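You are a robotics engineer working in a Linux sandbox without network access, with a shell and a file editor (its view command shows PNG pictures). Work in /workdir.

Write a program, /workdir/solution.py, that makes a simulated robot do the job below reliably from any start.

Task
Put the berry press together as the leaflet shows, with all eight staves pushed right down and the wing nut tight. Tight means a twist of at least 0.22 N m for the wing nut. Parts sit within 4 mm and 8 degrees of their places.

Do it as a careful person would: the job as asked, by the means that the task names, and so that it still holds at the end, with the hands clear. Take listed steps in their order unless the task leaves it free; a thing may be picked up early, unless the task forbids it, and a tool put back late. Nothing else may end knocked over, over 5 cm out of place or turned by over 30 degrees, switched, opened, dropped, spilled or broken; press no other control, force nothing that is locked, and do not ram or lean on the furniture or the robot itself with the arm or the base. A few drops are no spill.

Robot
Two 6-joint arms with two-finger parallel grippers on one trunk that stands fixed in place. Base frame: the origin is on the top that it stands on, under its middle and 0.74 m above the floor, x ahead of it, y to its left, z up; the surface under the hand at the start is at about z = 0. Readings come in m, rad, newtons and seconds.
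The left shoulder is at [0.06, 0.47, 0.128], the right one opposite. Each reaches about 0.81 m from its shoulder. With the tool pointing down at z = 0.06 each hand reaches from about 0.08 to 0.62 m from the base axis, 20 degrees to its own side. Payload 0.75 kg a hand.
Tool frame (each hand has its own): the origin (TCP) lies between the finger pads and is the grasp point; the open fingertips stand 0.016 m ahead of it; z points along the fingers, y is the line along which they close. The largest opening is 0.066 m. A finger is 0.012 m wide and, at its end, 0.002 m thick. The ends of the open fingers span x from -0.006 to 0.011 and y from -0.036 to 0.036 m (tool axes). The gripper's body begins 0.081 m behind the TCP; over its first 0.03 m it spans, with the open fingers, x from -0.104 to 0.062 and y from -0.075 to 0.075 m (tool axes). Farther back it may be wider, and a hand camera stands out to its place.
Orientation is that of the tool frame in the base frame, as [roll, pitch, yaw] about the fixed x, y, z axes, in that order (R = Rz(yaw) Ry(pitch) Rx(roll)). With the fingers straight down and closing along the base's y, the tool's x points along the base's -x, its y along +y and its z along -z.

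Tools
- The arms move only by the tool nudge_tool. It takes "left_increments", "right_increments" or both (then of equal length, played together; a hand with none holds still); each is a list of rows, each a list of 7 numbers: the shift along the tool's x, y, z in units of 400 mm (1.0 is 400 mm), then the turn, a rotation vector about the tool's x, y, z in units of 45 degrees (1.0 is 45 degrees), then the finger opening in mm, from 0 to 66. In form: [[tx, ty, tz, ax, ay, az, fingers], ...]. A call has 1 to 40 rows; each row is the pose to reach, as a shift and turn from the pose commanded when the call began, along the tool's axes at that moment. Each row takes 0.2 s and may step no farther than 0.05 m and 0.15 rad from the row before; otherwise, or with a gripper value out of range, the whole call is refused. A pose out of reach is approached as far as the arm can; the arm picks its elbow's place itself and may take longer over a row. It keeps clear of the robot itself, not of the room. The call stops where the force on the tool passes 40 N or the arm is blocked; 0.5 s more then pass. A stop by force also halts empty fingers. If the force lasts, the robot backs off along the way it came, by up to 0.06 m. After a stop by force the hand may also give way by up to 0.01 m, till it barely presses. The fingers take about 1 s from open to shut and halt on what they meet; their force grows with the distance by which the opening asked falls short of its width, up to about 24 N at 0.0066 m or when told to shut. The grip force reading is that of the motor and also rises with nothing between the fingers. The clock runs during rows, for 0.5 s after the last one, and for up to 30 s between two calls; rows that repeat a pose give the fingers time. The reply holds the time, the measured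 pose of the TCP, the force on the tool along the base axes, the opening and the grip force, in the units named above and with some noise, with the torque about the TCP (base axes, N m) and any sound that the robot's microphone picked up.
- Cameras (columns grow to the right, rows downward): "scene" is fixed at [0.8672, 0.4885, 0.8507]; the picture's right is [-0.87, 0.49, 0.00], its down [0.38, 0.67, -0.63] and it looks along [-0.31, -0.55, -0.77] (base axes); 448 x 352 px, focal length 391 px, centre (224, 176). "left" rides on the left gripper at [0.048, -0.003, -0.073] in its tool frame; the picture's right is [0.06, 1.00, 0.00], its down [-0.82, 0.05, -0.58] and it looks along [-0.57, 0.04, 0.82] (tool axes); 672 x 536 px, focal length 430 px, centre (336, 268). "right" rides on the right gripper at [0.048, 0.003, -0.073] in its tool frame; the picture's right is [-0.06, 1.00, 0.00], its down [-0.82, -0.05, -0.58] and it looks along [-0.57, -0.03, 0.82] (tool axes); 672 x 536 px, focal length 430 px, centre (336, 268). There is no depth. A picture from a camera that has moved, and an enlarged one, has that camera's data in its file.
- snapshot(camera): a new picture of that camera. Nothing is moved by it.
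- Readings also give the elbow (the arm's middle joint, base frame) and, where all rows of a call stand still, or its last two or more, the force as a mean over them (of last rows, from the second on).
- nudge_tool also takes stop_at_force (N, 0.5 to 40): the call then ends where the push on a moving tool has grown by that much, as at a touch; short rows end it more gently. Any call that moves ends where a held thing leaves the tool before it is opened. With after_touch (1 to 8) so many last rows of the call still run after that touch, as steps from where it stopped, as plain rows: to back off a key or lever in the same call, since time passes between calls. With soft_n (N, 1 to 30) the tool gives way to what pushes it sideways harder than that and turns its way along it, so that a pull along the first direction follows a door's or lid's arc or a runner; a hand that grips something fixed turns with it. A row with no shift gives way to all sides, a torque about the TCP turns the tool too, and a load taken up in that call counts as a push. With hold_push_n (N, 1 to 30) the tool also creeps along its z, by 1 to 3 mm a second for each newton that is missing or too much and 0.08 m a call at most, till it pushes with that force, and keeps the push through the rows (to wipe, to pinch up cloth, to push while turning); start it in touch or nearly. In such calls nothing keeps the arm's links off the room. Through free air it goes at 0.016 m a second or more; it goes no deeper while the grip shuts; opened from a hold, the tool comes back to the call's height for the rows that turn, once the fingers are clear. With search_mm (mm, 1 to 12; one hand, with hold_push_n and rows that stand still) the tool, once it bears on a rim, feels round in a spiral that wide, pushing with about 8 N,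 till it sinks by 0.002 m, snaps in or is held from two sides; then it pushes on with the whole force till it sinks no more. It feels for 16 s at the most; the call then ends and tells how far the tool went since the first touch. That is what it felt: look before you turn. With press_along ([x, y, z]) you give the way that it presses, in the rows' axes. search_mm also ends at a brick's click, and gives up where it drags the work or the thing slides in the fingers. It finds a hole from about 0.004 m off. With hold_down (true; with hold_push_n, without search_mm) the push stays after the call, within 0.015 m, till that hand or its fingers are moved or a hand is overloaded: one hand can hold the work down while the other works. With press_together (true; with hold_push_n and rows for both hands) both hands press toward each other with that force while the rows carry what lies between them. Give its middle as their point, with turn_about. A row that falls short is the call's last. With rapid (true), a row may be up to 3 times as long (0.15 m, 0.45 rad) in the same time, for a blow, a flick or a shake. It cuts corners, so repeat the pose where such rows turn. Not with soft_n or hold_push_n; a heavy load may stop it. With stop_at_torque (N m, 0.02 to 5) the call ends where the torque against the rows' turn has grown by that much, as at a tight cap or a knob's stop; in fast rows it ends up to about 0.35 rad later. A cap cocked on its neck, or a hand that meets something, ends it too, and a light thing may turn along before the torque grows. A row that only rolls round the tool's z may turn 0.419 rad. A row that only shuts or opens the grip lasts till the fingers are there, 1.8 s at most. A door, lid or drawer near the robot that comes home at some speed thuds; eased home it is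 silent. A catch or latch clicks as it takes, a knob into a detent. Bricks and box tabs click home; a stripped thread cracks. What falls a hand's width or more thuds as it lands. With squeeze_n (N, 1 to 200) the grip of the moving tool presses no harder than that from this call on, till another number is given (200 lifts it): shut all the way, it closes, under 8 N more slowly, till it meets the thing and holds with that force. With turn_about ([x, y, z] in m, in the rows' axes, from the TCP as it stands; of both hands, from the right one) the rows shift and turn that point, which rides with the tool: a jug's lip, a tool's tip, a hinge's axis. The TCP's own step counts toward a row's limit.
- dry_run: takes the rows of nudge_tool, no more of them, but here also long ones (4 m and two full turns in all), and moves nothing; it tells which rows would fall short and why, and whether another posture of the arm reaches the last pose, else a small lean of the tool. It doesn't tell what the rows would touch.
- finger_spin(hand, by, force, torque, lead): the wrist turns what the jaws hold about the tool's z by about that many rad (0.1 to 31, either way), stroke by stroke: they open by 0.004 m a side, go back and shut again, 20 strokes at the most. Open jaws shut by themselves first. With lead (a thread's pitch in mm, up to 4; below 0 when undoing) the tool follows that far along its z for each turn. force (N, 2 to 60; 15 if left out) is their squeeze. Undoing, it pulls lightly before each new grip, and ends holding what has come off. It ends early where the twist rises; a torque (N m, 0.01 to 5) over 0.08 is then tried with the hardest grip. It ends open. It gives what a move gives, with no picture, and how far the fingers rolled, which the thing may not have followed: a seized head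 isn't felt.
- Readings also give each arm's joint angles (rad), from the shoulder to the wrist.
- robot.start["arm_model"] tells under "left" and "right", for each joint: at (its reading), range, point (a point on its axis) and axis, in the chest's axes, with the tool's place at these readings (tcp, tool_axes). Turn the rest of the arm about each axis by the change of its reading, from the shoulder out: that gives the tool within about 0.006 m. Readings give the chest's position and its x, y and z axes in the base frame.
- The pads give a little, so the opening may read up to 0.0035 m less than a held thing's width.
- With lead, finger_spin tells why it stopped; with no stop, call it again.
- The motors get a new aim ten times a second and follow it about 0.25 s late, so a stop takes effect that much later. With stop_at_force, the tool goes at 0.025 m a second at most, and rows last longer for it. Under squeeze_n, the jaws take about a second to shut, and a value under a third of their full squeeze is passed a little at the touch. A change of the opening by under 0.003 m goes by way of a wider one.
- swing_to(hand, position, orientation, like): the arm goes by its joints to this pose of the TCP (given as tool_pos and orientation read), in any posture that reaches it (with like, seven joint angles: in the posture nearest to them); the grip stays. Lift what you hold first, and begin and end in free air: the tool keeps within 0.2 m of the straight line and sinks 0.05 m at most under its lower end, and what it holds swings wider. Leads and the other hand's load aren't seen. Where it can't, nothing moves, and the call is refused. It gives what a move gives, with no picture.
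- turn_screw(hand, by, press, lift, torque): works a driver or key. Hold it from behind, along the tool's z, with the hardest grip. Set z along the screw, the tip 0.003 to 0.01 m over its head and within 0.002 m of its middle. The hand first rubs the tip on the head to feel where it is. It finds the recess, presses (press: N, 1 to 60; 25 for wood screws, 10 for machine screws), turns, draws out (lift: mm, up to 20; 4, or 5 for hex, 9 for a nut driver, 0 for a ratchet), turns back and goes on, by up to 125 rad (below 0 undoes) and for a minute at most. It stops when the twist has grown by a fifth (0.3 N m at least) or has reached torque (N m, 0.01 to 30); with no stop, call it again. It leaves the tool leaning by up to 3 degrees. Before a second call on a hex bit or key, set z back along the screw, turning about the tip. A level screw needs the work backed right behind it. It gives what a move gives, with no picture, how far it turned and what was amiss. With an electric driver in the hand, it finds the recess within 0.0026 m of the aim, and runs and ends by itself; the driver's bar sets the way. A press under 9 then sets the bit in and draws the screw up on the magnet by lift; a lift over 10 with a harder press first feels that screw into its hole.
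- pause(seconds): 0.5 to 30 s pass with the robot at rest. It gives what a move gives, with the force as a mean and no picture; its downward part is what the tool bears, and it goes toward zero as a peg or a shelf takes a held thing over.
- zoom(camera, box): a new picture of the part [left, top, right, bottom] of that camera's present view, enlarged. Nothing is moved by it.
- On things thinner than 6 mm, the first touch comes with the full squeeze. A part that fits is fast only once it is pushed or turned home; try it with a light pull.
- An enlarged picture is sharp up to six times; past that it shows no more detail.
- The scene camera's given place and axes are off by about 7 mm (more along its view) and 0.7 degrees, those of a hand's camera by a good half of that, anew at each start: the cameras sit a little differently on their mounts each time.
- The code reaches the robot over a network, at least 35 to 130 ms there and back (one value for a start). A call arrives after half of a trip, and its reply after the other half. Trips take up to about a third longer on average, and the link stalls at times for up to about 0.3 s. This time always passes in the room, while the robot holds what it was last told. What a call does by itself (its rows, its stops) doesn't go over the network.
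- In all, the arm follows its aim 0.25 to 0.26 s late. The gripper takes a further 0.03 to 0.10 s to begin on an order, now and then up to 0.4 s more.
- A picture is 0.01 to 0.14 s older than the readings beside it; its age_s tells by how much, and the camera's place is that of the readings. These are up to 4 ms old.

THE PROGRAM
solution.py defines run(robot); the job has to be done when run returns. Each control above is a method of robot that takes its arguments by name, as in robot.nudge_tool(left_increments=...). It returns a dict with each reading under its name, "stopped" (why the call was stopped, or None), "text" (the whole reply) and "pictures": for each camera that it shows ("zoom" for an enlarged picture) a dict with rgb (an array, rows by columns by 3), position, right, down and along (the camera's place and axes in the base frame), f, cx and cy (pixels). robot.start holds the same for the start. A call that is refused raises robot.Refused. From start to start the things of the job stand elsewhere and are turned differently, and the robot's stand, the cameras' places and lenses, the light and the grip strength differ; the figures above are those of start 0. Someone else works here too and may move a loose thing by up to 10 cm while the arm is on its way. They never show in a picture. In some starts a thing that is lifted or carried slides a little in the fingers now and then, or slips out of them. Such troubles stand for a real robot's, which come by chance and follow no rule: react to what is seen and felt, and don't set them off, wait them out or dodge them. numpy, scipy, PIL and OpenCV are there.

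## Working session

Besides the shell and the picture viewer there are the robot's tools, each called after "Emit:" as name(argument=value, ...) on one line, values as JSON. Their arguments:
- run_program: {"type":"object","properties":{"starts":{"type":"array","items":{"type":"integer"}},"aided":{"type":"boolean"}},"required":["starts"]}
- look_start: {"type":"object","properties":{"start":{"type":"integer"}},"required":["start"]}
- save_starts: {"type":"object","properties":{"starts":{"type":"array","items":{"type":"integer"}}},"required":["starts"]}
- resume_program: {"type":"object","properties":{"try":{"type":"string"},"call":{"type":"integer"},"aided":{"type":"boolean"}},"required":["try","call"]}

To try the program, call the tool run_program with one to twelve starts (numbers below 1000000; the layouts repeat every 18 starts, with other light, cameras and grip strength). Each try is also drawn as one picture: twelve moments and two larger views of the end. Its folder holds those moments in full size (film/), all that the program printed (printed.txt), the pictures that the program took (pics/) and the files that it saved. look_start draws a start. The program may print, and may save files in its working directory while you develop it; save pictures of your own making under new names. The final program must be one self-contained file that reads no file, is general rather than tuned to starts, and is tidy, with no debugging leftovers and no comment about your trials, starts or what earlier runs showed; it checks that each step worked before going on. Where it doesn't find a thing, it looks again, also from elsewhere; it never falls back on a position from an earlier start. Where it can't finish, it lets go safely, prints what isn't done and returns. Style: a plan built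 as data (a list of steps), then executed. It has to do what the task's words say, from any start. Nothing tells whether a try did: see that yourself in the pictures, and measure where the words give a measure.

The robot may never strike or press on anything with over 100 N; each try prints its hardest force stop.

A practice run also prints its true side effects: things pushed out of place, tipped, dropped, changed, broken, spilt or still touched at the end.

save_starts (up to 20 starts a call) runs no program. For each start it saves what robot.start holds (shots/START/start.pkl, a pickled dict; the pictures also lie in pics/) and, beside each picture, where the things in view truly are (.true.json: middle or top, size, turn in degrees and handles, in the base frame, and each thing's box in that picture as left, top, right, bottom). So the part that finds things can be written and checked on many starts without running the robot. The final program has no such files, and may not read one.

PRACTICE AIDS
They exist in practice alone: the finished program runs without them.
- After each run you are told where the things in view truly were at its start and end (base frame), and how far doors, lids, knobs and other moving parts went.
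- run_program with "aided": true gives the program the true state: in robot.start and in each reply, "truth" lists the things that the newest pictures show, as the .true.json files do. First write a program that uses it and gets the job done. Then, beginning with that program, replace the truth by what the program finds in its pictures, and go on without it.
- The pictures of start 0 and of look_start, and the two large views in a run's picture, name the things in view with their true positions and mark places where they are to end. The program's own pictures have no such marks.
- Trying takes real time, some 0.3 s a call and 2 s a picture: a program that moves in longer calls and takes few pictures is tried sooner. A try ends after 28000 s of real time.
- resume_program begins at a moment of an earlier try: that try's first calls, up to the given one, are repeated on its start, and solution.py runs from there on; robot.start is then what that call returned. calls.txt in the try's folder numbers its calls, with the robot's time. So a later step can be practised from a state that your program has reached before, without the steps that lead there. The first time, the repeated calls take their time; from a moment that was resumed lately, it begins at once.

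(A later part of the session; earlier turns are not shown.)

Emit:
run_program(starts=[78,79,80,81,82,83,85,86,87,88,89,93])

```text
start 78: the program ran to its end; ended at 900 s after 433 calls; force stops 0; side effects: none; picture: runs/034_start78/film.png
truly, at the start (base frame, m): press pan middle [0.521, -0.047, 0.1], turned -92.0 degrees; stave cage middle [0.476, -0.253, 0.044], turned -18.0 degrees; oak stave middle [0.525, 0.105, 0.02], turned 161.0 degrees; oak stave middle [0.525, 0.167, 0.02], turned 161.0 degrees; oak stave middle [0.525, 0.229, 0.02], turned 161.0 degrees; oak stave middle [0.525, 0.291, 0.02], turned 161.0 degrees; oak stave middle [0.405, 0.105, 0.02], turned 161.0 degrees; oak stave middle [0.405, 0.167, 0.02], turned 161.0 degrees; oak stave middle [0.405, 0.229, 0.02], turned 161.0 degrees; oak stave middle [0.405, 0.291, 0.02], turned 161.0 degrees; drain tube middle [0.611, -0.397, 0.039], turned -86.0 degrees; pressing plate middle [0.465, -0.494, 0.024], turned -28.0 degrees; pressing block middle [0.625, -0.28, 0.022], turned 31.0 degrees; pressing block middle [0.664, -0.035, 0.022], turned -116.0 degrees; thrust collar middle [0.356, -0.018, 0.019], turned -75.0 degrees; wing nut middle [0.62, 0.195, 0.028], turned 90.0 degrees
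truly, at the end (base frame, m): press pan middle [0.418, -0.274, 0.1], turned -101.0 degrees; stave cage middle [0.429, -0.276, 0.074], turned 79.0 degrees; oak stave middle [0.457, -0.317, 0.084], turned -56.0 degrees; oak stave middle [0.471, -0.247, 0.084], turned -146.0 degrees; oak stave middle [0.4, -0.234, 0.084], turned -56.0 degrees; oak stave middle [0.386, -0.303, 0.084], turned -146.0 degrees; oak stave middle [0.419, -0.325, 0.084], turned -101.0 degrees; oak stave middle [0.478, -0.285, 0.084], turned 169.0 degrees; oak stave middle [0.438, -0.226, 0.084], turned -101.0 degrees; oak stave middle [0.379, -0.266, 0.084], turned 169.0 degrees; pressing plate middle [0.429, -0.276, 0.111], turned 67.0 degrees; pressing block middle [0.429, -0.275, 0.136], turned -100.0 degrees; pressing block middle [0.662, -0.081, 0.022], turned -67.0 degrees; thrust collar middle [0.356, -0.018, 0.019], turned -75.0 degrees; wing nut middle [0.62, 0.195, 0.028], turned 90.0 degrees; berry press leaflet middle [0.208, -0.174, 0.133], turned 91.0 degrees
bring the pan within reach: not right yet
fit the drain tube: not right yet
fit the drain tube: the right fingers did not get to their place
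fit the upper block: neither hand can get at the pressing block
fit the upper block: neither hand can get at the pressing block
fit the upper block: neither hand can get at the pressing block
fit the upper block: neither hand can get at the pressing block
fit the upper block: neither hand can get at the pressing block
fit the upper block: neither hand can get at the pressing block
fit the upper block: neither hand can get at the pressing block
fit the upper block: neither hand can get at the pressing block
GAVE UP at fit the upper block
calls 433 sim 898 s real 1513 s cpu 178 s

start 79: the program ran to its end; ended at 1068 s after 507 calls; force stops 0; side effects: none; picture: runs/034_start79/film.png
truly, at the start (base frame, m): press pan middle [0.519, 0.066, 0.1], turned 169.0 degrees; stave cage middle [0.438, -0.19, 0.044], turned 178.0 degrees; oak stave middle [0.518, 0.214, 0.02], turned 148.0 degrees; oak stave middle [0.519, 0.276, 0.02], turned 148.0 degrees; oak stave middle [0.519, 0.338, 0.02], turned 148.0 degrees; oak stave middle [0.52, 0.4, 0.02], turned 148.0 degrees; oak stave middle [0.398, 0.215, 0.02], turned 148.0 degrees; oak stave middle [0.399, 0.277, 0.02], turned 148.0 degrees; oak stave middle [0.399, 0.339, 0.02], turned 148.0 degrees; oak stave middle [0.4, 0.401, 0.02], turned 148.0 degrees; drain tube middle [0.308, -0.189, 0.025], turned -1.0 degrees; pressing plate middle [0.508, -0.379, 0.025], turned 105.0 degrees; pressing block middle [0.635, -0.245, 0.022], turned 125.0 degrees; pressing block middle [0.574, -0.164, 0.022], turned 169.0 degrees; thrust collar middle [0.655, -0.001, 0.019], turned 43.0 degrees; wing nut middle [0.614, 0.303, 0.028], turned 89.0 degrees
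truly, at the end (base frame, m): press pan middle [0.43, -0.223, 0.1], turned 179.0 degrees; stave cage middle [0.429, -0.234, 0.074], turned 180.0 degrees; oak stave middle [0.465, -0.199, 0.084], turned -136.0 degrees; oak stave middle [0.394, -0.197, 0.084], turned 135.0 degrees; oak stave middle [0.393, -0.269, 0.084], turned -136.0 degrees; oak stave middle [0.464, -0.27, 0.084], turned 134.0 degrees; oak stave middle [0.48, -0.235, 0.084], turned 179.0 degrees; oak stave middle [0.43, -0.183, 0.084], turned -91.0 degrees; oak stave middle [0.379, -0.233, 0.084], turned 179.0 degrees; oak stave middle [0.428, -0.284, 0.084], turned 90.0 degrees; pressing plate middle [0.43, -0.233, 0.111], turned -120.0 degrees; pressing block middle [0.43, -0.234, 0.152], turned 90.0 degrees; pressing block middle [0.429, -0.233, 0.136], turned 179.0 degrees; thrust collar middle [0.431, -0.234, 0.165], turned 13.0 degrees; wing nut middle [0.43, -0.234, 0.184], turned 167.0 degrees; berry press leaflet middle [0.189, 0.111, 0.133], turned 89.0 degrees
bring the pan within reach: the drain tube is not where it was
tighten the wing nut: the right fingers did not get to their place
calls 507 sim 1068 s real 1942 s cpu 89 s

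start 80: the program ran to its end; ended at 1054 s after 479 calls; force stops 0; side effects: none; picture: runs/034_start80/film.png
truly, at the start (base frame, m): press pan middle [0.475, 0.075, 0.1], turned -73.0 degrees; stave cage middle [0.439, -0.154, 0.044], turned 90.0 degrees; oak stave middle [0.52, 0.206, 0.02], turned -7.0 degrees; oak stave middle [0.52, 0.268, 0.02], turned -7.0 degrees; oak stave middle [0.52, 0.33, 0.02], turned -7.0 degrees; oak stave middle [0.521, 0.392, 0.02], turned -7.0 degrees; oak stave middle [0.4, 0.206, 0.02], turned -7.0 degrees; oak stave middle [0.4, 0.268, 0.02], turned -7.0 degrees; oak stave middle [0.4, 0.33, 0.02], turned -7.0 degrees; oak stave middle [0.401, 0.392, 0.02], turned -7.0 degrees; drain tube middle [0.473, -0.379, 0.025], turned 1.0 degrees; pressing plate middle [0.37, -0.354, 0.031], turned 17.0 degrees; pressing block middle [0.584, -0.343, 0.022], turned 154.0 degrees; pressing block middle [0.651, -0.036, 0.022], turned -166.0 degrees; thrust collar middle [0.598, 0.448, 0.019], turned -70.0 degrees; wing nut middle [0.615, 0.296, 0.028], turned 90.0 degrees
truly, at the end (base frame, m): press pan middle [0.436, -0.225, 0.1], turned -67.0 degrees; stave cage middle [0.446, -0.22, 0.074], turned 113.0 degrees; oak stave middle [0.427, -0.267, 0.084], turned -112.0 degrees; oak stave middle [0.493, -0.238, 0.084], turned 158.0 degrees; oak stave middle [0.464, -0.173, 0.084], turned -112.0 degrees; oak stave middle [0.4, -0.24, 0.084], turned -157.0 degrees; oak stave middle [0.466, -0.266, 0.084], turned 113.0 degrees; oak stave middle [0.493, -0.2, 0.084], turned -157.0 degrees; drain tube middle [0.447, -0.219, 0.069], turned 23.0 degrees; pressing plate middle [0.446, -0.219, 0.111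], turned 25.0 degrees; pressing block middle [0.446, -0.22, 0.136], turned 113.0 degrees; pressing block middle [0.447, -0.219, 0.152], turned 23.0 degrees; thrust collar middle [0.446, -0.22, 0.165], turned 177.0 degrees; wing nut middle [0.447, -0.22, 0.184], turned 172.0 degrees
calls 479 sim 1054 s real 1774 s cpu 94 s

start 81: the program ran to its end; ended at 1163 s after 580 calls; force stops 0; side effects: none; picture: runs/034_start81/film.png
truly, at the start (base frame, m): press pan middle [0.436, -0.032, 0.1], turned -167.0 degrees; stave cage middle [0.298, -0.267, 0.038], turned -179.0 degrees; oak stave middle [0.511, 0.187, 0.02], turned 11.0 degrees; oak stave middle [0.51, 0.249, 0.02], turned 11.0 degrees; oak stave middle [0.509, 0.311, 0.02], turned 11.0 degrees; oak stave middle [0.508, 0.373, 0.02], turned 11.0 degrees; oak stave middle [0.391, 0.185, 0.02], turned 11.0 degrees; oak stave middle [0.39, 0.247, 0.02], turned 11.0 degrees; oak stave middle [0.389, 0.309, 0.02], turned 11.0 degrees; oak stave middle [0.388, 0.371, 0.02], turned 11.0 degrees; drain tube middle [0.65, -0.254, 0.039], turned -105.0 degrees; pressing plate middle [0.659, -0.16, 0.031], turned 100.0 degrees; pressing block middle [0.419, -0.407, 0.014], turned 21.0 degrees; pressing block middle [0.667, -0.007, 0.022], turned -152.0 degrees; thrust collar middle [0.573, -0.051, 0.019], turned 44.0 degrees; wing nut middle [0.604, 0.278, 0.028], turned 91.0 degrees
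truly, at the end (base frame, m): press pan middle [0.449, -0.202, 0.1], turned -151.0 degrees; stave cage middle [0.456, -0.211, 0.074], turned -151.0 degrees; oak stave middle [0.47, -0.163, 0.084], turned 74.0 degrees; oak stave middle [0.407, -0.197, 0.084], turned 164.0 degrees; oak stave middle [0.442, -0.26, 0.084], turned -106.0 degrees; oak stave middle [0.504, -0.225, 0.084], turned 164.0 degrees; oak stave middle [0.5, -0.187, 0.084], turned 30.0 degrees; oak stave middle [0.431, -0.167, 0.084], turned 119.0 degrees; oak stave middle [0.411, -0.236, 0.084], turned -151.0 degrees; oak stave middle [0.48, -0.255, 0.084], turned 119.0 degrees; pressing plate middle [0.455, -0.211, 0.111], turned 102.0 degrees; pressing block middle [0.455, -0.211, 0.136], turned 30.0 degrees; pressing block middle [0.455, -0.211, 0.152], turned -61.0 degrees; thrust collar middle [0.455, -0.211, 0.165], turned 27.0 degrees; wing nut middle [0.455, -0.212, 0.184], turned 169.0 degrees
fit stave 3: the stave is not where it was
fit stave 5: the stave has swung round in the fingers
fit stave 5: the stave could not be handed over as it was held
fit the drain tube: the drain tube cannot be fitted as it is held
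calls 580 sim 1163 s real 2046 s cpu 101 s

start 82: the program ran to its end; ended at 1182 s after 598 calls; force stops 0; side effects: none; picture: runs/034_start82/film.png
truly, at the start (base frame, m): press pan middle [0.388, -0.071, 0.1], turned 6.0 degrees; stave cage middle [0.375, -0.245, 0.044], turned 4.0 degrees; oak stave middle [0.473, 0.107, 0.02], turned 5.0 degrees; oak stave middle [0.471, 0.169, 0.02], turned 5.0 degrees; oak stave middle [0.47, 0.231, 0.02], turned 5.0 degrees; oak stave middle [0.469, 0.293, 0.02], turned 5.0 degrees; oak stave middle [0.353, 0.105, 0.02], turned 5.0 degrees; oak stave middle [0.351, 0.167, 0.02], turned 5.0 degrees; oak stave middle [0.35, 0.229, 0.02], turned 5.0 degrees; oak stave middle [0.349, 0.291, 0.02], turned 5.0 degrees; drain tube middle [0.323, -0.368, 0.039], turned -164.0 degrees; pressing plate middle [0.571, -0.422, 0.031], turned -175.0 degrees; pressing block middle [0.352, -0.476, 0.018], turned 135.0 degrees; pressing block middle [0.587, -0.215, 0.022], turned -43.0 degrees; thrust collar middle [0.604, -0.125, 0.019], turned 24.0 degrees; wing nut middle [0.566, 0.199, 0.028], turned 91.0 degrees
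truly, at the end (base frame, m): press pan middle [0.386, -0.244, 0.1], turned 12.0 degrees; stave cage middle [0.384, -0.233, 0.074], turned 8.0 degrees; oak stave middle [0.414, -0.193, 0.084], turned -128.0 degrees; oak stave middle [0.343, -0.202, 0.084], turned 142.0 degrees; oak stave middle [0.353, -0.272, 0.084], turned -128.0 degrees; oak stave middle [0.424, -0.263, 0.084], turned -38.0 degrees; oak stave middle [0.434, -0.226, 0.084], turned -172.0 degrees; oak stave middle [0.377, -0.183, 0.084], turned -81.0 degrees; oak stave middle [0.391, -0.283, 0.084], turned -83.0 degrees; pressing plate middle [0.383, -0.232, 0.111], turned -137.0 degrees; pressing block middle [0.383, -0.232, 0.136], turned -175.0 degrees; pressing block middle [0.384, -0.233, 0.152], turned -84.0 degrees; thrust collar middle [0.384, -0.233, 0.165], turned 30.0 degrees; wing nut middle [0.384, -0.233, 0.184], turned 174.0 degrees; berry press leaflet middle [0.162, -0.157, 0.133], turned 88.0 degrees
fit stave 2: not right yet
fit stave 2: not right yet
fit the drain tube: the drain tube is not where it was
fit the drain tube: the drain tube is not where it was
fit the drain tube: the drain tube is not where it was
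fit the drain tube: the drain tube is not where it was
fit the drain tube: the drain tube is not where it was
fit the upper block: the pressing block lies otherwise than it seemed
calls 598 sim 1182 s real 1951 s cpu 127 s

start 83: the program ran to its end; ended at 1371 s after 633 calls; force stops 0; side effects: none; picture: runs/034_start83/film.png
truly, at the start (base frame, m): press pan middle [0.508, 0.034, 0.1], turned -178.0 degrees; stave cage middle [0.591, -0.428, 0.041], turned 18.0 degrees; oak stave middle [0.575, 0.155, 0.02], turned -1.0 degrees; oak stave middle [0.575, 0.217, 0.02], turned -1.0 degrees; oak stave middle [0.575, 0.279, 0.02], turned -1.0 degrees; oak stave middle [0.575, 0.341, 0.02], turned -1.0 degrees; oak stave middle [0.455, 0.155, 0.02], turned -1.0 degrees; oak stave middle [0.455, 0.217, 0.02], turned -1.0 degrees; oak stave middle [0.455, 0.279, 0.02], turned -1.0 degrees; oak stave middle [0.455, 0.341, 0.02], turned -1.0 degrees; drain tube middle [0.463, -0.425, 0.025], turned 130.0 degrees; pressing plate middle [0.724, -0.2, 0.031], turned -32.0 degrees; pressing block middle [0.366, -0.298, 0.008], turned 82.0 degrees; pressing block middle [0.522, -0.131, 0.022], turned -117.0 degrees; thrust collar middle [0.753, 0.282, 0.005], turned 145.0 degrees; wing nut middle [0.67, 0.245, 0.028], turned 90.0 degrees
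truly, at the end (base frame, m): press pan middle [0.475, -0.24, 0.1], turned -173.0 degrees; stave cage middle [0.477, -0.252, 0.074], turned 7.0 degrees; oak stave middle [0.508, -0.212, 0.084], turned -128.0 degrees; oak stave middle [0.437, -0.22, 0.084], turned -38.0 degrees; oak stave middle [0.445, -0.292, 0.084], turned -128.0 degrees; oak stave middle [0.516, -0.283, 0.084], turned -39.0 degrees; oak stave middle [0.527, -0.246, 0.084], turned -173.0 degrees; oak stave middle [0.47, -0.201, 0.084], turned -83.0 degrees; oak stave middle [0.426, -0.257, 0.084], turned -173.0 degrees; pressing plate middle [0.476, -0.251, 0.111], turned 80.0 degrees; pressing block middle [0.477, -0.251, 0.136], turned -173.0 degrees; pressing block middle [0.475, -0.251, 0.152], turned -83.0 degrees; thrust collar middle [0.475, -0.251, 0.165], turned 68.0 degrees; wing nut middle [0.476, -0.252, 0.184], turned 162.0 degrees
fit the thrust collar: the thrust collar cannot be taken the right way
fit the thrust collar: the thrust collar cannot be taken the right way
fit the wing nut: the right fingers did not get to their place
calls 633 sim 1371 s real 2063 s cpu 117 s

start 85: the program ran to its end; ended at 1165 s after 547 calls; force stops 0; side effects: none; picture: runs/034_start85/film.png
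truly, at the start (base frame, m): press pan middle [0.591, 0.042, 0.1], turned 82.0 degrees; stave cage middle [0.357, -0.301, 0.038], turned -95.0 degrees; oak stave middle [0.566, 0.186, 0.02], turned -176.0 degrees; oak stave middle [0.566, 0.248, 0.02], turned -176.0 degrees; oak stave middle [0.565, 0.31, 0.02], turned -176.0 degrees; oak stave middle [0.565, 0.372, 0.02], turned -176.0 degrees; oak stave middle [0.446, 0.185, 0.02], turned -176.0 degrees; oak stave middle [0.446, 0.247, 0.02], turned -176.0 degrees; oak stave middle [0.445, 0.309, 0.02], turned -176.0 degrees; oak stave middle [0.445, 0.371, 0.02], turned -176.0 degrees; drain tube middle [0.67, -0.217, 0.039], turned 164.0 degrees; pressing plate middle [0.542, -0.4, 0.026], turned -7.0 degrees; pressing block middle [0.65, -0.333, 0.022], turned -105.0 degrees; pressing block middle [0.455, -0.105, 0.022], turned -41.0 degrees; thrust collar middle [0.716, 0.255, 0.019], turned 69.0 degrees; wing nut middle [0.661, 0.276, 0.028], turned 90.0 degrees
truly, at the end (base frame, m): press pan middle [0.48, -0.251, 0.1], turned 86.0 degrees; stave cage middle [0.468, -0.249, 0.074], turned -93.0 degrees; oak stave middle [0.435, -0.211, 0.084], turned -49.0 degrees; oak stave middle [0.43, -0.283, 0.084], turned -139.0 degrees; oak stave middle [0.501, -0.287, 0.084], turned -49.0 degrees; oak stave middle [0.505, -0.216, 0.084], turned -139.0 degrees; oak stave middle [0.471, -0.199, 0.084], turned -94.0 degrees; oak stave middle [0.418, -0.246, 0.084], turned 176.0 degrees; oak stave middle [0.519, -0.252, 0.084], turned 176.0 degrees; pressing plate middle [0.468, -0.249, 0.111], turned 107.0 degrees; pressing block middle [0.467, -0.251, 0.152], turned 175.0 degrees; pressing block middle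 [0.47, -0.249, 0.136], turned -95.0 degrees; thrust collar middle [0.469, -0.249, 0.165], turned 7.0 degrees; wing nut middle [0.468, -0.25, 0.184], turned 167.0 degrees; berry press leaflet middle [0.246, 0.156, 0.133], turned 95.0 degrees
fit the thrust collar: the left arm finds no free way
calls 547 sim 1165 s real 1928 s cpu 108 s

start 86: the program ran to its end; ended at 1079 s after 523 calls; force stops 0; side effects: none; picture: runs/034_start86/film.png
truly, at the start (base frame, m): press pan middle [0.545, 0.054, 0.1], turned -88.0 degrees; stave cage middle [0.449, -0.166, 0.044], turned 89.0 degrees; oak stave middle [0.533, 0.193, 0.02], turned -178.0 degrees; oak stave middle [0.533, 0.255, 0.02], turned -178.0 degrees; oak stave middle [0.534, 0.317, 0.02], turned -178.0 degrees; oak stave middle [0.535, 0.379, 0.02], turned -178.0 degrees; oak stave middle [0.413, 0.194, 0.02], turned -178.0 degrees; oak stave middle [0.413, 0.256, 0.02], turned -178.0 degrees; oak stave middle [0.414, 0.318, 0.02], turned -178.0 degrees; oak stave middle [0.415, 0.38, 0.02], turned -178.0 degrees; drain tube middle [0.365, -0.038, 0.039], turned -176.0 degrees; pressing plate middle [0.376, -0.387, 0.027], turned 28.0 degrees; pressing block middle [0.562, -0.207, 0.022], turned 111.0 degrees; pressing block middle [0.643, -0.232, 0.022], turned -98.0 degrees; thrust collar middle [0.678, 0.041, 0.019], turned -41.0 degrees; wing nut middle [0.607, 0.279, 0.028], turned -102.0 degrees
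truly, at the end (base frame, m): press pan middle [0.455, -0.237, 0.1], turned -94.0 degrees; stave cage middle [0.465, -0.237, 0.074], turned 85.0 degrees; oak stave middle [0.433, -0.198, 0.084], turned 130.0 degrees; oak stave middle [0.426, -0.269, 0.084], turned -140.0 degrees; oak stave middle [0.497, -0.276, 0.084], turned 130.0 degrees; oak stave middle [0.503, -0.205, 0.084], turned -141.0 degrees; oak stave middle [0.47, -0.187, 0.084], turned -95.0 degrees; oak stave middle [0.415, -0.233, 0.084], turned 175.0 degrees; oak stave middle [0.516, -0.241, 0.084], turned 175.0 degrees; drain tube middle [0.467, -0.238, 0.069], turned 158.0 degrees; pressing plate middle [0.466, -0.238, 0.111], turned 159.0 degrees; pressing block middle [0.466, -0.238, 0.136], turned 85.0 degrees; pressing block middle [0.467, -0.236, 0.152], turned 175.0 degrees; thrust collar middle [0.466, -0.237, 0.165], turned -72.0 degrees; wing nut middle [0.466, -0.238, 0.184], turned 140.0 degrees
bring the pan within reach: the right fingers did not get to their place
fit the drain tube: the drain tube lies otherwise than it seemed
calls 523 sim 1080 s real 1769 s cpu 92 s

start 87: the program ran to its end; ended at 1264 s after 675 calls; force stops 0; side effects: none; picture: runs/034_start87/film.png
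truly, at the start (base frame, m): press pan middle [0.554, -0.052, 0.1], turned -60.0 degrees; stave cage middle [0.447, -0.26, 0.044], turned 90.0 degrees; oak stave middle [0.527, 0.1, 0.02], turned 179.0 degrees; oak stave middle [0.526, 0.162, 0.02], turned 179.0 degrees; oak stave middle [0.526, 0.224, 0.02], turned 179.0 degrees; oak stave middle [0.526, 0.286, 0.02], turned 179.0 degrees; oak stave middle [0.407, 0.1, 0.02], turned 179.0 degrees; oak stave middle [0.406, 0.162, 0.02], turned 179.0 degrees; oak stave middle [0.406, 0.224, 0.02], turned 179.0 degrees; oak stave middle [0.406, 0.286, 0.02], turned 179.0 degrees; drain tube middle [0.633, -0.33, 0.039], turned 165.0 degrees; pressing plate middle [0.618, -0.42, 0.031], turned -126.0 degrees; pressing block middle [0.587, -0.295, 0.022], turned 90.0 degrees; pressing block middle [0.677, -0.235, 0.022], turned -19.0 degrees; thrust collar middle [0.67, 0.116, 0.019], turned 167.0 degrees; wing nut middle [0.621, 0.19, 0.028], turned 90.0 degrees
truly, at the end (base frame, m): press pan middle [0.439, -0.227, 0.1], turned -57.0 degrees; stave cage middle [0.449, -0.22, 0.074], turned 122.0 degrees; oak stave middle [0.422, -0.177, 0.084], turned 123.0 degrees; oak stave middle [0.407, -0.247, 0.084], turned -148.0 degrees; oak stave middle [0.476, -0.262, 0.084], turned 123.0 degrees; oak stave middle [0.492, -0.192, 0.084], turned -148.0 degrees; oak stave middle [0.461, -0.17, 0.084], turned -103.0 degrees; oak stave middle [0.4, -0.209, 0.084], turned 167.0 degrees; oak stave middle [0.438, -0.269, 0.084], turned -102.0 degrees; oak stave middle [0.499, -0.23, 0.084], turned 167.0 degrees; pressing plate middle [0.449, -0.22, 0.111], turned -97.0 degrees; pressing block middle [0.449, -0.219,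 0.136], turned 123.0 degrees; pressing block middle [0.449, -0.219, 0.152], turned 32.0 degrees; thrust collar middle [0.449, -0.22, 0.165], turned 107.0 degrees; wing nut middle [0.448, -0.22, 0.184], turned 11.0 degrees
fit stave 8: the stave is not where it was
fit stave 8: the stave is not where it was
fit stave 8: the stave is not where it was
fit stave 8: the stave is not where it was
fit stave 8: the stave is not where it was
fit the drain tube: the drain tube slipped out of the fingers
fit the drain tube: the drain tube slipped out of the fingers
fit the thrust collar: the thrust collar slipped out of the fingers
fit the wing nut: the wing nut slipped out of the fingers
calls 675 sim 1264 s real 2066 s cpu 136 s

start 88: the program ran to its end; ended at 1034 s after 470 calls; force stops 0; side effects: none; picture: runs/034_start88/film.png
truly, at the start (base frame, m): press pan middle [0.596, -0.038, 0.1], turned -88.0 degrees; stave cage middle [0.55, -0.489, 0.04], turned -25.0 degrees; oak stave middle [0.525, 0.105, 0.02], turned -179.0 degrees; oak stave middle [0.525, 0.167, 0.02], turned -179.0 degrees; oak stave middle [0.525, 0.229, 0.02], turned -179.0 degrees; oak stave middle [0.525, 0.291, 0.02], turned -179.0 degrees; oak stave middle [0.405, 0.105, 0.02], turned -179.0 degrees; oak stave middle [0.405, 0.167, 0.02], turned -179.0 degrees; oak stave middle [0.405, 0.229, 0.02], turned -179.0 degrees; oak stave middle [0.405, 0.291, 0.02], turned -179.0 degrees; drain tube middle [0.321, -0.318, 0.013], turned 92.0 degrees; pressing plate middle [0.385, -0.477, 0.027], turned -11.0 degrees; pressing block middle [0.639, -0.329, 0.022], turned -25.0 degrees; pressing block middle [0.417, -0.176, 0.022], turned -97.0 degrees; thrust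 collar middle [0.57, 0.358, 0.019], turned 115.0 degrees; wing nut middle [0.654, 0.197, 0.028], turned 112.0 degrees
truly, at the end (base frame, m): press pan middle [0.461, -0.324, 0.1], turned -86.0 degrees; stave cage middle [0.472, -0.322, 0.074], turned 94.0 degrees; oak stave middle [0.475, -0.372, 0.084], turned 94.0 degrees; oak stave middle [0.523, -0.318, 0.084], turned -176.0 degrees; oak stave middle [0.469, -0.271, 0.084], turned 94.0 degrees; oak stave middle [0.422, -0.325, 0.084], turned -176.0 degrees; oak stave middle [0.51, -0.355, 0.084], turned 139.0 degrees; oak stave middle [0.505, -0.284, 0.084], turned -131.0 degrees; oak stave middle [0.434, -0.288, 0.084], turned 139.0 degrees; oak stave middle [0.439, -0.359, 0.084], turned -131.0 degrees; pressing plate middle [0.473, -0.322, 0.111], turned -128.0 degrees; pressing block middle [0.473, -0.322, 0.152], turned 3.0 degrees; pressing block middle [0.473, -0.323, 0.136], turned -87.0 degrees; thrust collar middle [0.473, -0.322, 0.165], turned -15.0 degrees; wing nut middle [0.472, -0.323, 0.184], turned 165.0 degrees
calls 470 sim 1034 s real 1734 s cpu 88 s

start 89: the program ran to its end; ended at 1062 s after 499 calls; force stops 0; side effects: none; picture: runs/034_start89/film.png
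truly, at the start (base frame, m): press pan middle [0.636, 0.026, 0.1], turned -2.0 degrees; stave cage middle [0.475, -0.143, 0.044], turned -93.0 degrees; oak stave middle [0.525, 0.155, 0.02], turned -177.0 degrees; oak stave middle [0.525, 0.217, 0.02], turned -177.0 degrees; oak stave middle [0.525, 0.279, 0.02], turned -177.0 degrees; oak stave middle [0.525, 0.341, 0.02], turned -177.0 degrees; oak stave middle [0.405, 0.155, 0.02], turned -177.0 degrees; oak stave middle [0.405, 0.217, 0.02], turned -177.0 degrees; oak stave middle [0.405, 0.279, 0.02], turned -177.0 degrees; oak stave middle [0.405, 0.341, 0.02], turned -177.0 degrees; drain tube middle [0.443, -0.432, 0.025], turned 142.0 degrees; pressing plate middle [0.593, -0.346, 0.031], turned 66.0 degrees; pressing block middle [0.334, -0.288, 0.008], turned 87.0 degrees; pressing block middle [0.644, -0.119, 0.022], turned 59.0 degrees; thrust collar middle [0.459, -0.002, 0.019], turned 63.0 degrees; wing nut middle [0.62, 0.245, 0.028], turned 90.0 degrees
truly, at the end (base frame, m): press pan middle [0.428, -0.198, 0.1], turned -11.0 degrees; stave cage middle [0.429, -0.186, 0.074], turned 170.0 degrees; oak stave middle [0.471, -0.157, 0.084], turned -145.0 degrees; oak stave middle [0.4, -0.144, 0.084], turned 124.0 degrees; oak stave middle [0.387, -0.214, 0.084], turned -145.0 degrees; oak stave middle [0.458, -0.227, 0.084], turned 125.0 degrees; oak stave middle [0.479, -0.195, 0.084], turned 169.0 degrees; oak stave middle [0.439, -0.136, 0.084], turned -100.0 degrees; oak stave middle [0.379, -0.177, 0.084], turned 170.0 degrees; oak stave middle [0.42, -0.235, 0.084], turned -101.0 degrees; drain tube middle [0.431, -0.187, 0.069], turned -175.0 degrees; pressing plate middle [0.43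, -0.185, 0.111], turned 85.0 degrees; pressing block middle [0.429, -0.186, 0.136], turned 169.0 degrees; pressing block middle [0.429, -0.185, 0.152], turned 79.0 degrees; thrust collar middle [0.429, -0.186, 0.165], turned 53.0 degrees; wing nut middle [0.43, -0.186, 0.184], turned 178.0 degrees
fit stave 1: the fingers missed the stave, shutting to 0 mm
calls 499 sim 1062 s real 1861 s cpu 92 s

start 93: the program ran to its end; ended at 1117 s after 569 calls; force stops 0; side effects: none; picture: runs/034_start93/film.png
truly, at the start (base frame, m): press pan middle [0.489, -0.051, 0.1], turned 92.0 degrees; stave cage middle [0.479, -0.31, 0.044], turned 92.0 degrees; oak stave middle [0.513, 0.104, 0.02], turned 6.0 degrees; oak stave middle [0.512, 0.166, 0.02], turned 6.0 degrees; oak stave middle [0.51, 0.228, 0.02], turned 6.0 degrees; oak stave middle [0.509, 0.29, 0.02], turned 6.0 degrees; oak stave middle [0.393, 0.101, 0.02], turned 6.0 degrees; oak stave middle [0.392, 0.163, 0.02], turned 6.0 degrees; oak stave middle [0.39, 0.225, 0.02], turned 6.0 degrees; oak stave middle [0.389, 0.287, 0.02], turned 6.0 degrees; drain tube middle [0.605, -0.437, 0.039], turned -178.0 degrees; pressing plate middle [0.413, -0.491, 0.025], turned -35.0 degrees; pressing block middle [0.609, -0.277, 0.022], turned 8.0 degrees; pressing block middle [0.534, -0.48, 0.015], turned 4.0 degrees; thrust collar middle [0.631, 0.273, 0.019], turned -23.0 degrees; wing nut middle [0.606, 0.197, 0.028], turned 92.0 degrees
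truly, at the end (base frame, m): press pan middle [0.461, -0.21, 0.1], turned 98.0 degrees; stave cage middle [0.449, -0.211, 0.074], turned 98.0 degrees; oak stave middle [0.409, -0.18, 0.084], turned 143.0 degrees; oak stave middle [0.419, -0.251, 0.084], turned -128.0 degrees; oak stave middle [0.489, -0.241, 0.084], turned 143.0 degrees; oak stave middle [0.48, -0.17, 0.084], turned -127.0 degrees; oak stave middle [0.442, -0.161, 0.084], turned -82.0 degrees; oak stave middle [0.399, -0.218, 0.084], turned -172.0 degrees; oak stave middle [0.456, -0.261, 0.084], turned 98.0 degrees; oak stave middle [0.499, -0.204, 0.084], turned -172.0 degrees; drain tube middle [0.449, -0.211, 0.069], turned -155.0 degrees; pressing plate middle [0.449, -0.211, 0.111], turned 62.0 degrees; pressing block middle [0.449, -0.211, 0.152], turned 8.0 degrees; pressing block middle [0.449, -0.211, 0.136], turned -82.0 degrees; thrust collar middle [0.449, -0.211, 0.165], turned -76.0 degrees; wing nut middle [0.449, -0.212, 0.184], turned 180.0 degrees
fit stave 2: the stave has swung round in the fingers
fit stave 3: the fingers missed the stave, shutting to 0 mm
fit stave 5: the stave has swung round in the fingers
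fit the wing nut: the left fingers did not get to their place
calls 569 sim 1117 s real 1886 s cpu 94 s
```

```bash
cd /workdir && cat my/lg.sh; grep -v "see#\|took\| rows at" runs/034_start78/log.txt | sed -n 1,45p | cut -c1-140; cat src/i_*.py
```

```text
#!/bin/bash
# lg.sh RUN FROMSTEP [grep -v pattern]
awk "/==== step $2 /{p=1} p" /workdir/runs/$1/log.txt | grep -v "took\|n0 \|${3:-ZZZ}" | sed 's/ dq \[[^]]*\]//; s/ sd \[[^]]*\]//; s/  */ /g; s/^\[[0-9]* [0-9]*\]//; s/\[ /[/g; s/ \]/]/g' | cut -c1-${W:-170}
[0 0] ==== step 0 find the parts
[15 13] inspect left 
[18 41] inspect right 
[21 50] search 
[21 50] ==== step 1 bring the pan within reach
[21 50] search 
[21 50] search 
[21 50] relay cage right
[21 50] pick right cage 
[24 61] shut_on right cage 
[26 64] put_down right 
[29 75] let_go right 
[32 78] tow left 
[42 111] search 
[43 111] PRINT bring the pan within reach: not right yet
[43 111] search 
[43 111] tow right 
[55 140] search 
[56 140] ==== step 2 fit the cage
[56 140] is_seated cage
[56 140] search 
[56 140] search 
[56 140] pick right cage 
[59 148] shut_on right cage 
[63 160] line_up cage  
[67 168] PUSH cage 0 True rise 4.5
[67 168] let_go right  pan
[69 172] is_seated cage
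[70 172] SEAT cage beside 0.3 above -0.3 tilt 0.2 turned 0.3
[70 172] ==== step 3 fit stave 1
[70 172] is_seated stave
[70 172] fetch_stave
[70 172] pick left stave 
[74 182] shut_on left stave 
[76 185] hand_over
[81 200] shut_on right stave 
[86 213] line_up stave  
[92 225] PUSH stave 0 True rise -0.7
[92 225] let_go right  cage
[94 228] is_seated stave
[95 228] SEAT stave beside 0.2 above 0.2 tilt 0.3 turned 2.6
[95 228] ==== step 4 fit stave 2
[95 228] is_seated stave
[95 228] fetch_stave
[95 228] pick left stave 


# ---------------------------------------------------------------- ways to take hold of things

STAND_OFF = 55 * MM
STEEPEST = 61 * DEG
TIP_HEIGHT = 1.8 * MM


@dataclass
class Pinch:
    centre: np.ndarray        # where the pads meet the thing, in its frame
    across: np.ndarray        # the line along which they close
    width: float
    depth: float              # how far the fingertips go past the centre
    give: float               # how much higher they may stay, to keep off the table
    skews: tuple = (0,)       # turns against its faces that the squeeze will put right
    cost: float = 0.0
    pad: float = PAD_MIDDLE

    def directions(self):
        """The ways in which the fingers may point."""
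        first = EY if abs(self.across[2]) > 0.5 else EZ
        return np.outer(np.cos(PITCHES), first) + np.outer(np.sin(PITCHES), cross(self.across, first))


def pinch(centre, across, width, depth, give, **more):
    return Pinch(np.array(centre, float) * MM, np.asarray(across, float), width * MM, depth * MM, give * MM, **more)


RADII = np.c_[circle(1), np.zeros(24)]
PITCHES = (np.array([0, 7.5, 15, 22.5, 30, 34, 38, 45, 52, 56, 60, 67.5, 75, 82.5]) + np.c_[0:360:90].astype(float)).ravel() * DEG
SKEWS = tuple(np.array([0, 14, -14, 28, -28]) * DEG)
PINCHES = {
    CAGE: [spot for u in RADII[::3] if abs(u[0]) < 0.9
           for spot in (pinch(50.5 * u + 25 * EZ, u, 18.3, 3.5, 0), pinch(56 * u + 24.25 * EZ, EZ, 11.5, 4, 0))],
    STAVE: [pinch(z * EZ, across, width, 4, 4, skews=SKEWS[:3]) for z in (-20, 20) for across, width in ((EY, 28), (EX, 11))],
    TUBE: [pinch(z * EZ, u, 26, 6, 3, cost=abs(z) / 20) for z in (-21, -14, 14, 21) for u in RADII[:12]],
    PLATE: [pinch(10 * EZ, u, 32, 7, 2) for u in RADII[:12]],
    BLOCK: [pinch(x * EX, EY, 30, 5, 6, skews=SKEWS, cost=abs(x) / 30) for x in (0, -16, 16, -27, 27)]
    + [pinch((x, y, 0), EZ, 16, 4, 0, skews=SKEWS, cost=0.3) for x in (-16, 16) for y in (-7, 7)],
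    COLLAR: [pinch((0, 0, 0), u, 34, 5, 5) for u in RADII[:12]] + [pinch(12 * u, EZ, 10, 4, 0, cost=1) for u in RADII[::2]],
    NUT: [pinch((0, 0, 1), u, 26, 7, 3, cost=abs(u[0]), pad=2 * MM) for u in RADII[4:9]],
}
STAVE_ENDS = {end: pinch(end * 33 * EZ, EX, 11, 7, 0) for end in (-1, 1)}
NUT_WINGS = [pinch((x, 0, 9), EY, 6.5, 5, 0) for x in (-21, 21)]
NUT_BODY = pinch((0, 0, 3.5), EY, 26, 4.5, 0, pad=2 * MM)
SPINDLE = pinch(104 * EZ, EY, 11.8, 10, 0)
TOPPLES = {CAGE: 45 * DEG, BLOCK: 45 * DEG, COLLAR: 45 * DEG, STAVE: 45 * DEG, PLATE: 25 * DEG, TUBE: 8 * DEG, NUT: 10 * DEG}


@dataclass
class Grasp:
    pinch: Pinch
    tool: np.ndarray          # the tool's pose in the thing's frame as the fingers shut
    held: np.ndarray          # the same once they have squared it
    opening: float
    cost: float = 0.0


def tool_at(spot, z, y):
    """The tool's pose in a thing's frame for a pinch, pointing along z and closing along y."""
    x = cross(y, z)
    return pose(spot.centre + z * (spot.depth - FINGER_TIP) - x * spot.pad, np.c_[x, y, z])


def slant(kind, held):
    """How far a tool that holds a thing like this leans when the thing is the right way up."""
    return float(np.arccos(np.clip(abs(held[2, 2]) if kind.flips else -held[2, 2], -1, 1)))


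def release_pose(kind, held):
    """How to turn a thing held like this before letting go: level, or so that it falls level; None if there is no way."""
    for way in kind.rests:
        rest = min((way @ like for like in kind.likes(24 if way[2, 2] < 0.5 else 1)), key=lambda R: R[2] @ held[:, 2])
        z = (rest @ held)[:3, 2]
        tip = np.clip(angle_between(z, -EZ) - 45 * DEG, 0, TOPPLES.get(kind, 0))
        if angle_between(z, -EZ) - tip < 53 * DEG:
            return turn(unit(cross(z, -EZ)), tip) @ rest
    return None


def reachable_grasps(arm, thing):
    """Grasps from above that the arm can reach, the most natural first."""
    T, found = thing.pose, []
    up = T[2, :3]
    for spot in PINCHES[thing.kind]:
        if abs(spot.across @ up) > 0.6 or spot.centre @ up < -6 * MM:
            continue
        normal = unit(up - (up @ spot.across) * spot.across)
        for z, skewed, sign in itertools.product(spot.directions(), spot.skews, (1, -1)):
            if -z @ up < np.cos(STEEPEST):
                continue
            held = tool_at(spot, z, sign * spot.across)
            tool = pose(spot.centre, rot(normal * skewed)) @ pose(-spot.centre) @ held
            q = arm.joints_for(T @ tool, 0.03)
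            if q is not None:
                lean = angle_between(z, -up) + (slant(thing.kind, held) if thing.kind is not STAVE else 0)
                cost = (spot.cost + lean + 2.5 * abs(skewed) + 1.5 * abs(spot.across @ up) + 0.03 * norm(q - arm.q)
                        + 3 * max(0, ELBOW_BEND + 0.5 - q[2]) + 0.3 * abs(q[3]) + 2 * max(0, abs(q[5]) - 2.7)
                        + sum(0.7 * arm.balks_near(apply(T @ tool, -back * EZ), 12 * MM) for back in (0, STAND_OFF)))
                opening = spot.width / np.cos(skewed) + 14 * MM * abs(np.tan(skewed)) + 18 * MM
                found.append(Grasp(spot, tool, held, opening, cost))
    return sorted(found, key=lambda grasp: grasp.cost)


def free_grasp(arm, thing, grasp, obstacles, room):
    """The grasp, raised off the table as far as it must be, or None if the hand has no room for it."""
    T, lift, lack = thing.pose @ grasp.tool, 0.0, 1.0
    while lack > 0.2 * MM:
        lack = max(0, TIP_HEIGHT - obstacles.height(hand_bodies(T, grasp.opening) + hand_bodies(T, grasp.pinch.width)))
        T, lift = moved(T, lack * EZ), lift + lack
        if lift > grasp.pinch.give:
            return None
    own = apply(thing.pose, thing.shape.skin)
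    for back in (0, 0.4 * STAND_OFF, STAND_OFF):
        q = arm.joints_for(T @ shift(z=-back))
        if q is None or obstacles.gap(arm.bodies(q, grasp.opening)) < room + 0.1 * back:
            return None
        if min(shape.distance(at, own) for shape, at in arm.bodies(q, grasp.opening)[:3]) < 2 * MM:
            return None
    rise = thing.pose[2, :3] * lift
    return Grasp(grasp.pinch, moved(grasp.tool, rise), moved(grasp.held, rise), grasp.opening, grasp.cost)


def sample(ranked, most):
    """The first of a ranked list and some of the rest, about so many in all."""
    return ranked[:most // 2] + ranked[most // 2::max(1, 2 * len(ranked) // most - 1)]


def free_grasps(arm, thing, obstacles, suits, mosts=(120, 120, 900)):
    """Suitable grasps with ample room round the hand, then those with less; of each class so many are tried."""
    grasps = list(filter(suits, reachable_grasps(arm, thing)))
    for most, (room, narrower, higher) in zip(mosts, np.array([[7, 0, 0], [2.5, 7, 0], [1.5, 10, 2]]) * MM):
        for grasp in filter(suits, sample(grasps, most)):
            spot = replace(grasp.pinch, give=grasp.pinch.give + higher)
            free = free_grasp(arm, thing, replace(grasp, pinch=spot, opening=grasp.opening - narrower), obstacles, room)
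            if free:
                yield free


def stretch(arm, kind, T):
    """About how far an arm has to reach out for the handiest pinch on a thing at T."""
    outward = unit((T[:3, 3] - arm.shoulder) * [1, 1, 0])

    def reach(spot):
        swing = max(0, np.arcsin(min(1, abs(T[:3, :3] @ spot.across @ outward))) - max(spot.skews) / 2)
        return (apply(T, spot.centre) - arm.shoulder) @ outward + HAND * (1 - np.cos(swing))

    return min((reach(spot) for spot in PINCHES[kind] if abs(spot.across @ T[2, :3]) < 0.6), default=1.0)


def pushes(kind, T):
    """Strokes [(fingertip's path, thing's poses, slant)] that slide a thing at T along from its side."""
    skin = apply(T, kind.shape.skin) - T[:3, 3]
    sides = ConvexHull(skin[skin[:, 2] < skin[:, 2].min() + 12 * MM, :2]).equations
    for ray, slanted in itertools.product(circle(1, 36), np.array([0, 20, -20]) * DEG):
        side = min(sides, key=lambda side: side[:2] @ ray / side[2])
        lever, outward = np.r_[-ray * side[2] / (side[:2] @ ray), 0], np.r_[side[:2], 0]
        force = rot(slanted * EZ) @ -outward
        spin = cross(lever, force) / (0.55 * kind.shape.radius) ** 2
        pace = 4 * MM / norm(force + cross(spin, lever))
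        step = pose(T[:3, 3] + pace * force, rot(pace * spin)) @ pose(-T[:3, 3])
        motions = [np.linalg.matrix_power(step, k) for k in range(15)]
        path = [T[:3, 3] + lever + 9 * MM * outward] + [apply(M, T[:3, 3] + lever) for M in motions]
        for count in (8, 11, 15):
            yield path[:count + 1], [M @ T for M in motions[:count]], slanted


def ways_to_take(kind, held, width):
    """Pinches [(pinch, tool's pose in the thing's frame)] for taking a thing out of a hand that holds it like this."""
    if kind is STAVE:
        end = -int(np.sign(apply(held, FINGER_TIP * EZ)[2]))
        ways = [(STAVE_ENDS[end], -end * EZ)]
    else:
        ways = [(spot, z) for spot in (NUT_WINGS if kind is NUT else PINCHES[kind]) for z in spot.directions()
                if 65 * DEG < angle_between(z, held[:3, 2]) < 112 * DEG]

    def sweep(T, shut):
        return hand_bodies(T, shut) + hand_bodies(T, shut + 18 * MM) + hand_bodies(T @ shift(z=-20 * MM), shut + 18 * MM)

    giver, found = Obstacles(sweep(held, width), None), []
    for (spot, z), sign in itertools.product(ways, (1, -1)):
        taken = tool_at(spot, z, sign * spot.across)
        if kind is STAVE or release_pose(kind, taken) is not None:
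            gap = giver.gap(sweep(taken, spot.width))
            if gap > 4 * MM:
                found.append((0.2 * spot.cost + 0.2 * slant(kind, taken) - 100 * min(gap, 14 * MM), spot, taken))
    return [way[1:] for way in sorted(found, key=lambda way: way[0])]


def best_goal(arm, held, opening, goals, rises, fits):
    """Of the poses [(cost, pose)] for a held thing, the easiest that fits and is in reach at each rise above it."""
    options = []
    for cost, goal in goals:
        joints = []
        for rise in rises:
            joints.append(arm.joints_for(moved(goal @ held, rise * EZ), 0.06))
            if joints[-1] is None or abs(joints[-1][5] - joints[0][5]) > 1:
                break
        else:
            q = joints[0]
            options.append((cost + 0.05 * norm(q - arm.q) + 0.5 * abs(q[3]) + 2 * max(0, abs(q[5]) - 2.6)
                            + 2 * max(0, ELBOW_BEND + 0.6 - min(j[2] for j in joints)), goal, q))
    options.sort(key=lambda option: option[0])
    return next(((cost, goal) for cost, goal, q in options[:120] if fits(goal, arm.bodies(q, opening))), None)
```

View /workdir/runs/034_start78/film.png

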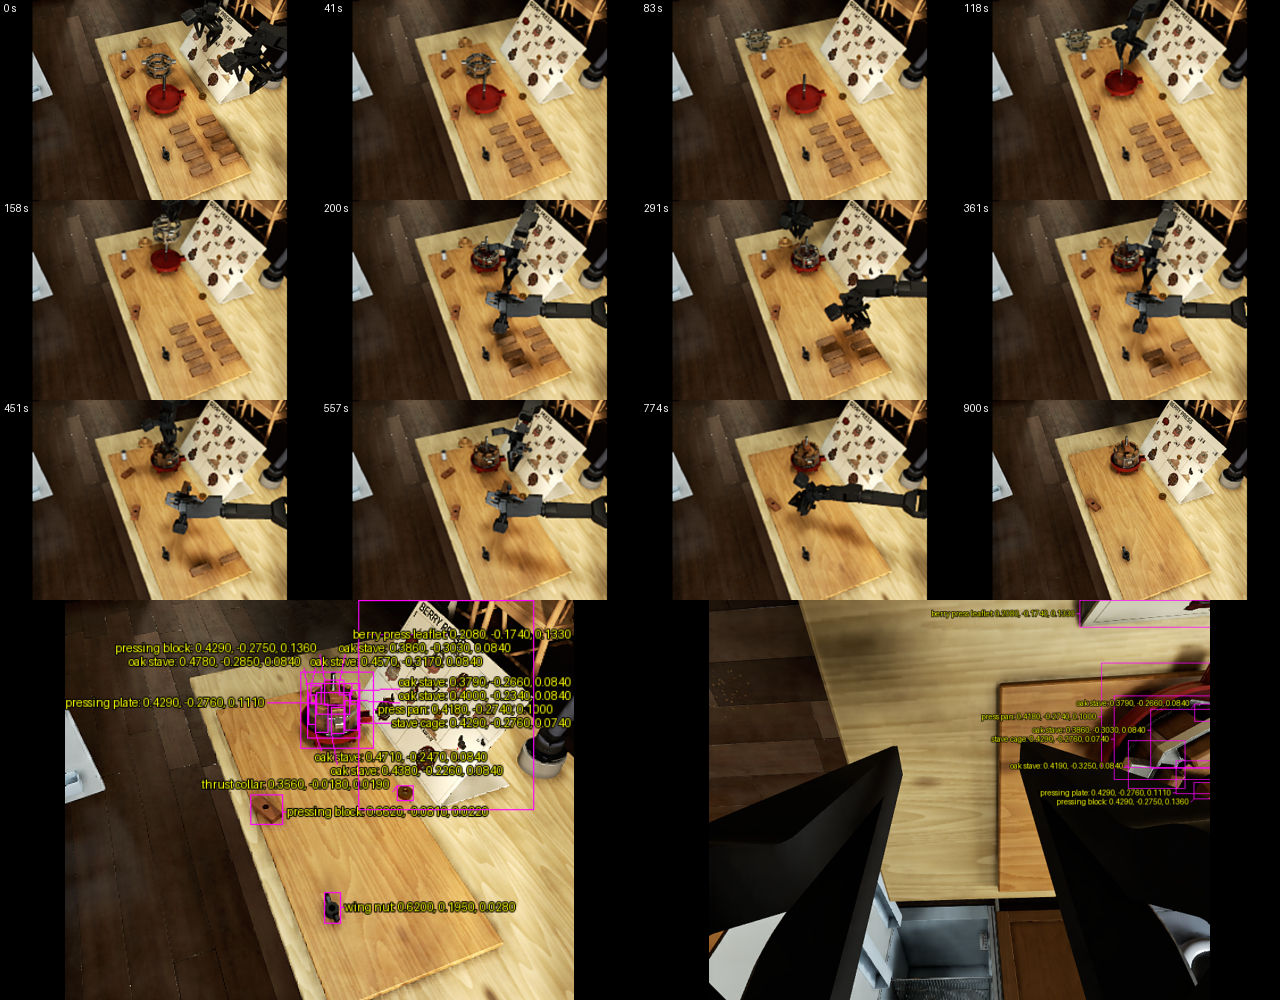

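```bash
cd /workdir && W=130 my/lg.sh 034_start78 14 "s>\|see#.*\(pan\|cage\|nut\|collar\)" | sed -n 1,75p; ls runs/034_start78/ck*
```

```text
 ==== step 14 fit the upper block
 is_seated pressing block
 search 
 search 
 relay pressing block right
 push pressing block
 r 23 rows at [309. -500. 281.] err [-0.9 0. 2.6] 0.5° w37.4
 l 24 rows at [636. 34. 75.] err [-4.4 -2.5 -8.2] 1.0° w30.2
 see#369 l>block 0.88 n285 [0.7 -1.5 0.4] [-0.1 0.3 0.2]
 see#370 l>block 0.88 n285 [0.1 -0.1 -0.] [-0. 0.1 -0.1]
 l 10 rows at [667. 18. 56.] err [0.3 1.4 -3.4] 0.6° w0.2
 l 38 rows at [623. -22. 33.] err [2.5 3. -0.8] 0.2° w0.2
 l 6 rows at [597. -6. 82.] err [1.4 0.6 -1.9] 0.4° w0.2
 see#371 l>block 0.87 n290 [3.3 -5.7 0.4] [0. 0.1 -28.1]
 see#372 l>block 0.87 n290 [0. -0. -0.] [-0. 0. -0.1]
 search 
 relay pressing block right
 push pressing block
 l 10 rows at [614. 11. 85.] err [0.9 -1.7 3.2] 0.6° w30.2
 see#373 l>block 0.86 n287 [-0.5 -0.9 -0.1] [0. 0.2 -0.2]
 see#374 l>block 0.86 n287 [0.1 -0.1 -0.1] [-0. 0. -0.]
 l 10 rows at [639. -8. 61.] err [1.3 1.5 2.1] 0.4° w0.0
 l 24 rows at [625. -37. 33.] err [3. 4.2 -0.6] 0.5° w0.0
 l 6 rows at [598. -20. 77.] err [0.4 0.2 -4.9] 0.8° w0.0
 see#375 l>block 0.88 n263 [2.9 -7.9 0.4] [0.2 0.1 -12.9]
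 see#376 l>block 0.88 n263 [0.1 -0.1 -0.] [0. -0. -0.]
 search 
 relay pressing block right
 push pressing block
 PRINT fit the upper block: neither hand can get at the pressing block
 recover
 l 26 rows at [310. 502. 282.] err [-0.3 2.3 3.6] 0.5° w30.1
 is_seated pressing block
 search 
 search 
 relay pressing block right
 push pressing block
 PRINT fit the upper block: neither hand can get at the pressing block
 recover
 is_seated pressing block
 search 
 search 
 relay pressing block right
 push pressing block
 PRINT fit the upper block: neither hand can get at the pressing block
 recover
 is_seated pressing block
 search 
 search 
 relay pressing block right
 push pressing block
 PRINT fit the upper block: neither hand can get at the pressing block
 recover
 is_seated pressing block
 search 
 search 
 relay pressing block right
 push pressing block
 PRINT fit the upper block: neither hand can get at the pressing block
 recover
 is_seated pressing block
 search 
 search 
 relay pressing block right
 push pressing block
 PRINT fit the upper block: neither hand can get at the pressing block
 recover
 is_seated pressing block
 search 
 search 
 relay pressing block right
 push pressing block
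 PRINT fit the upper block: neither hand can get at the pressing block
 recover
 is_seated pressing block
runs/034_start78/ck0.pkl
runs/034_start78/ck1.pkl
runs/034_start78/ck10.pkl
runs/034_start78/ck11.pkl
runs/034_start78/ck12.pkl
runs/034_start78/ck13.pkl
runs/034_start78/ck14.pkl
runs/034_start78/ck14x.pkl
runs/034_start78/ck2.pkl
runs/034_start78/ck3.pkl
runs/034_start78/ck4.pkl
runs/034_start78/ck5.pkl
runs/034_start78/ck6.pkl
runs/034_start78/ck7.pkl
runs/034_start78/ck8.pkl
runs/034_start78/ck9.pkl
```

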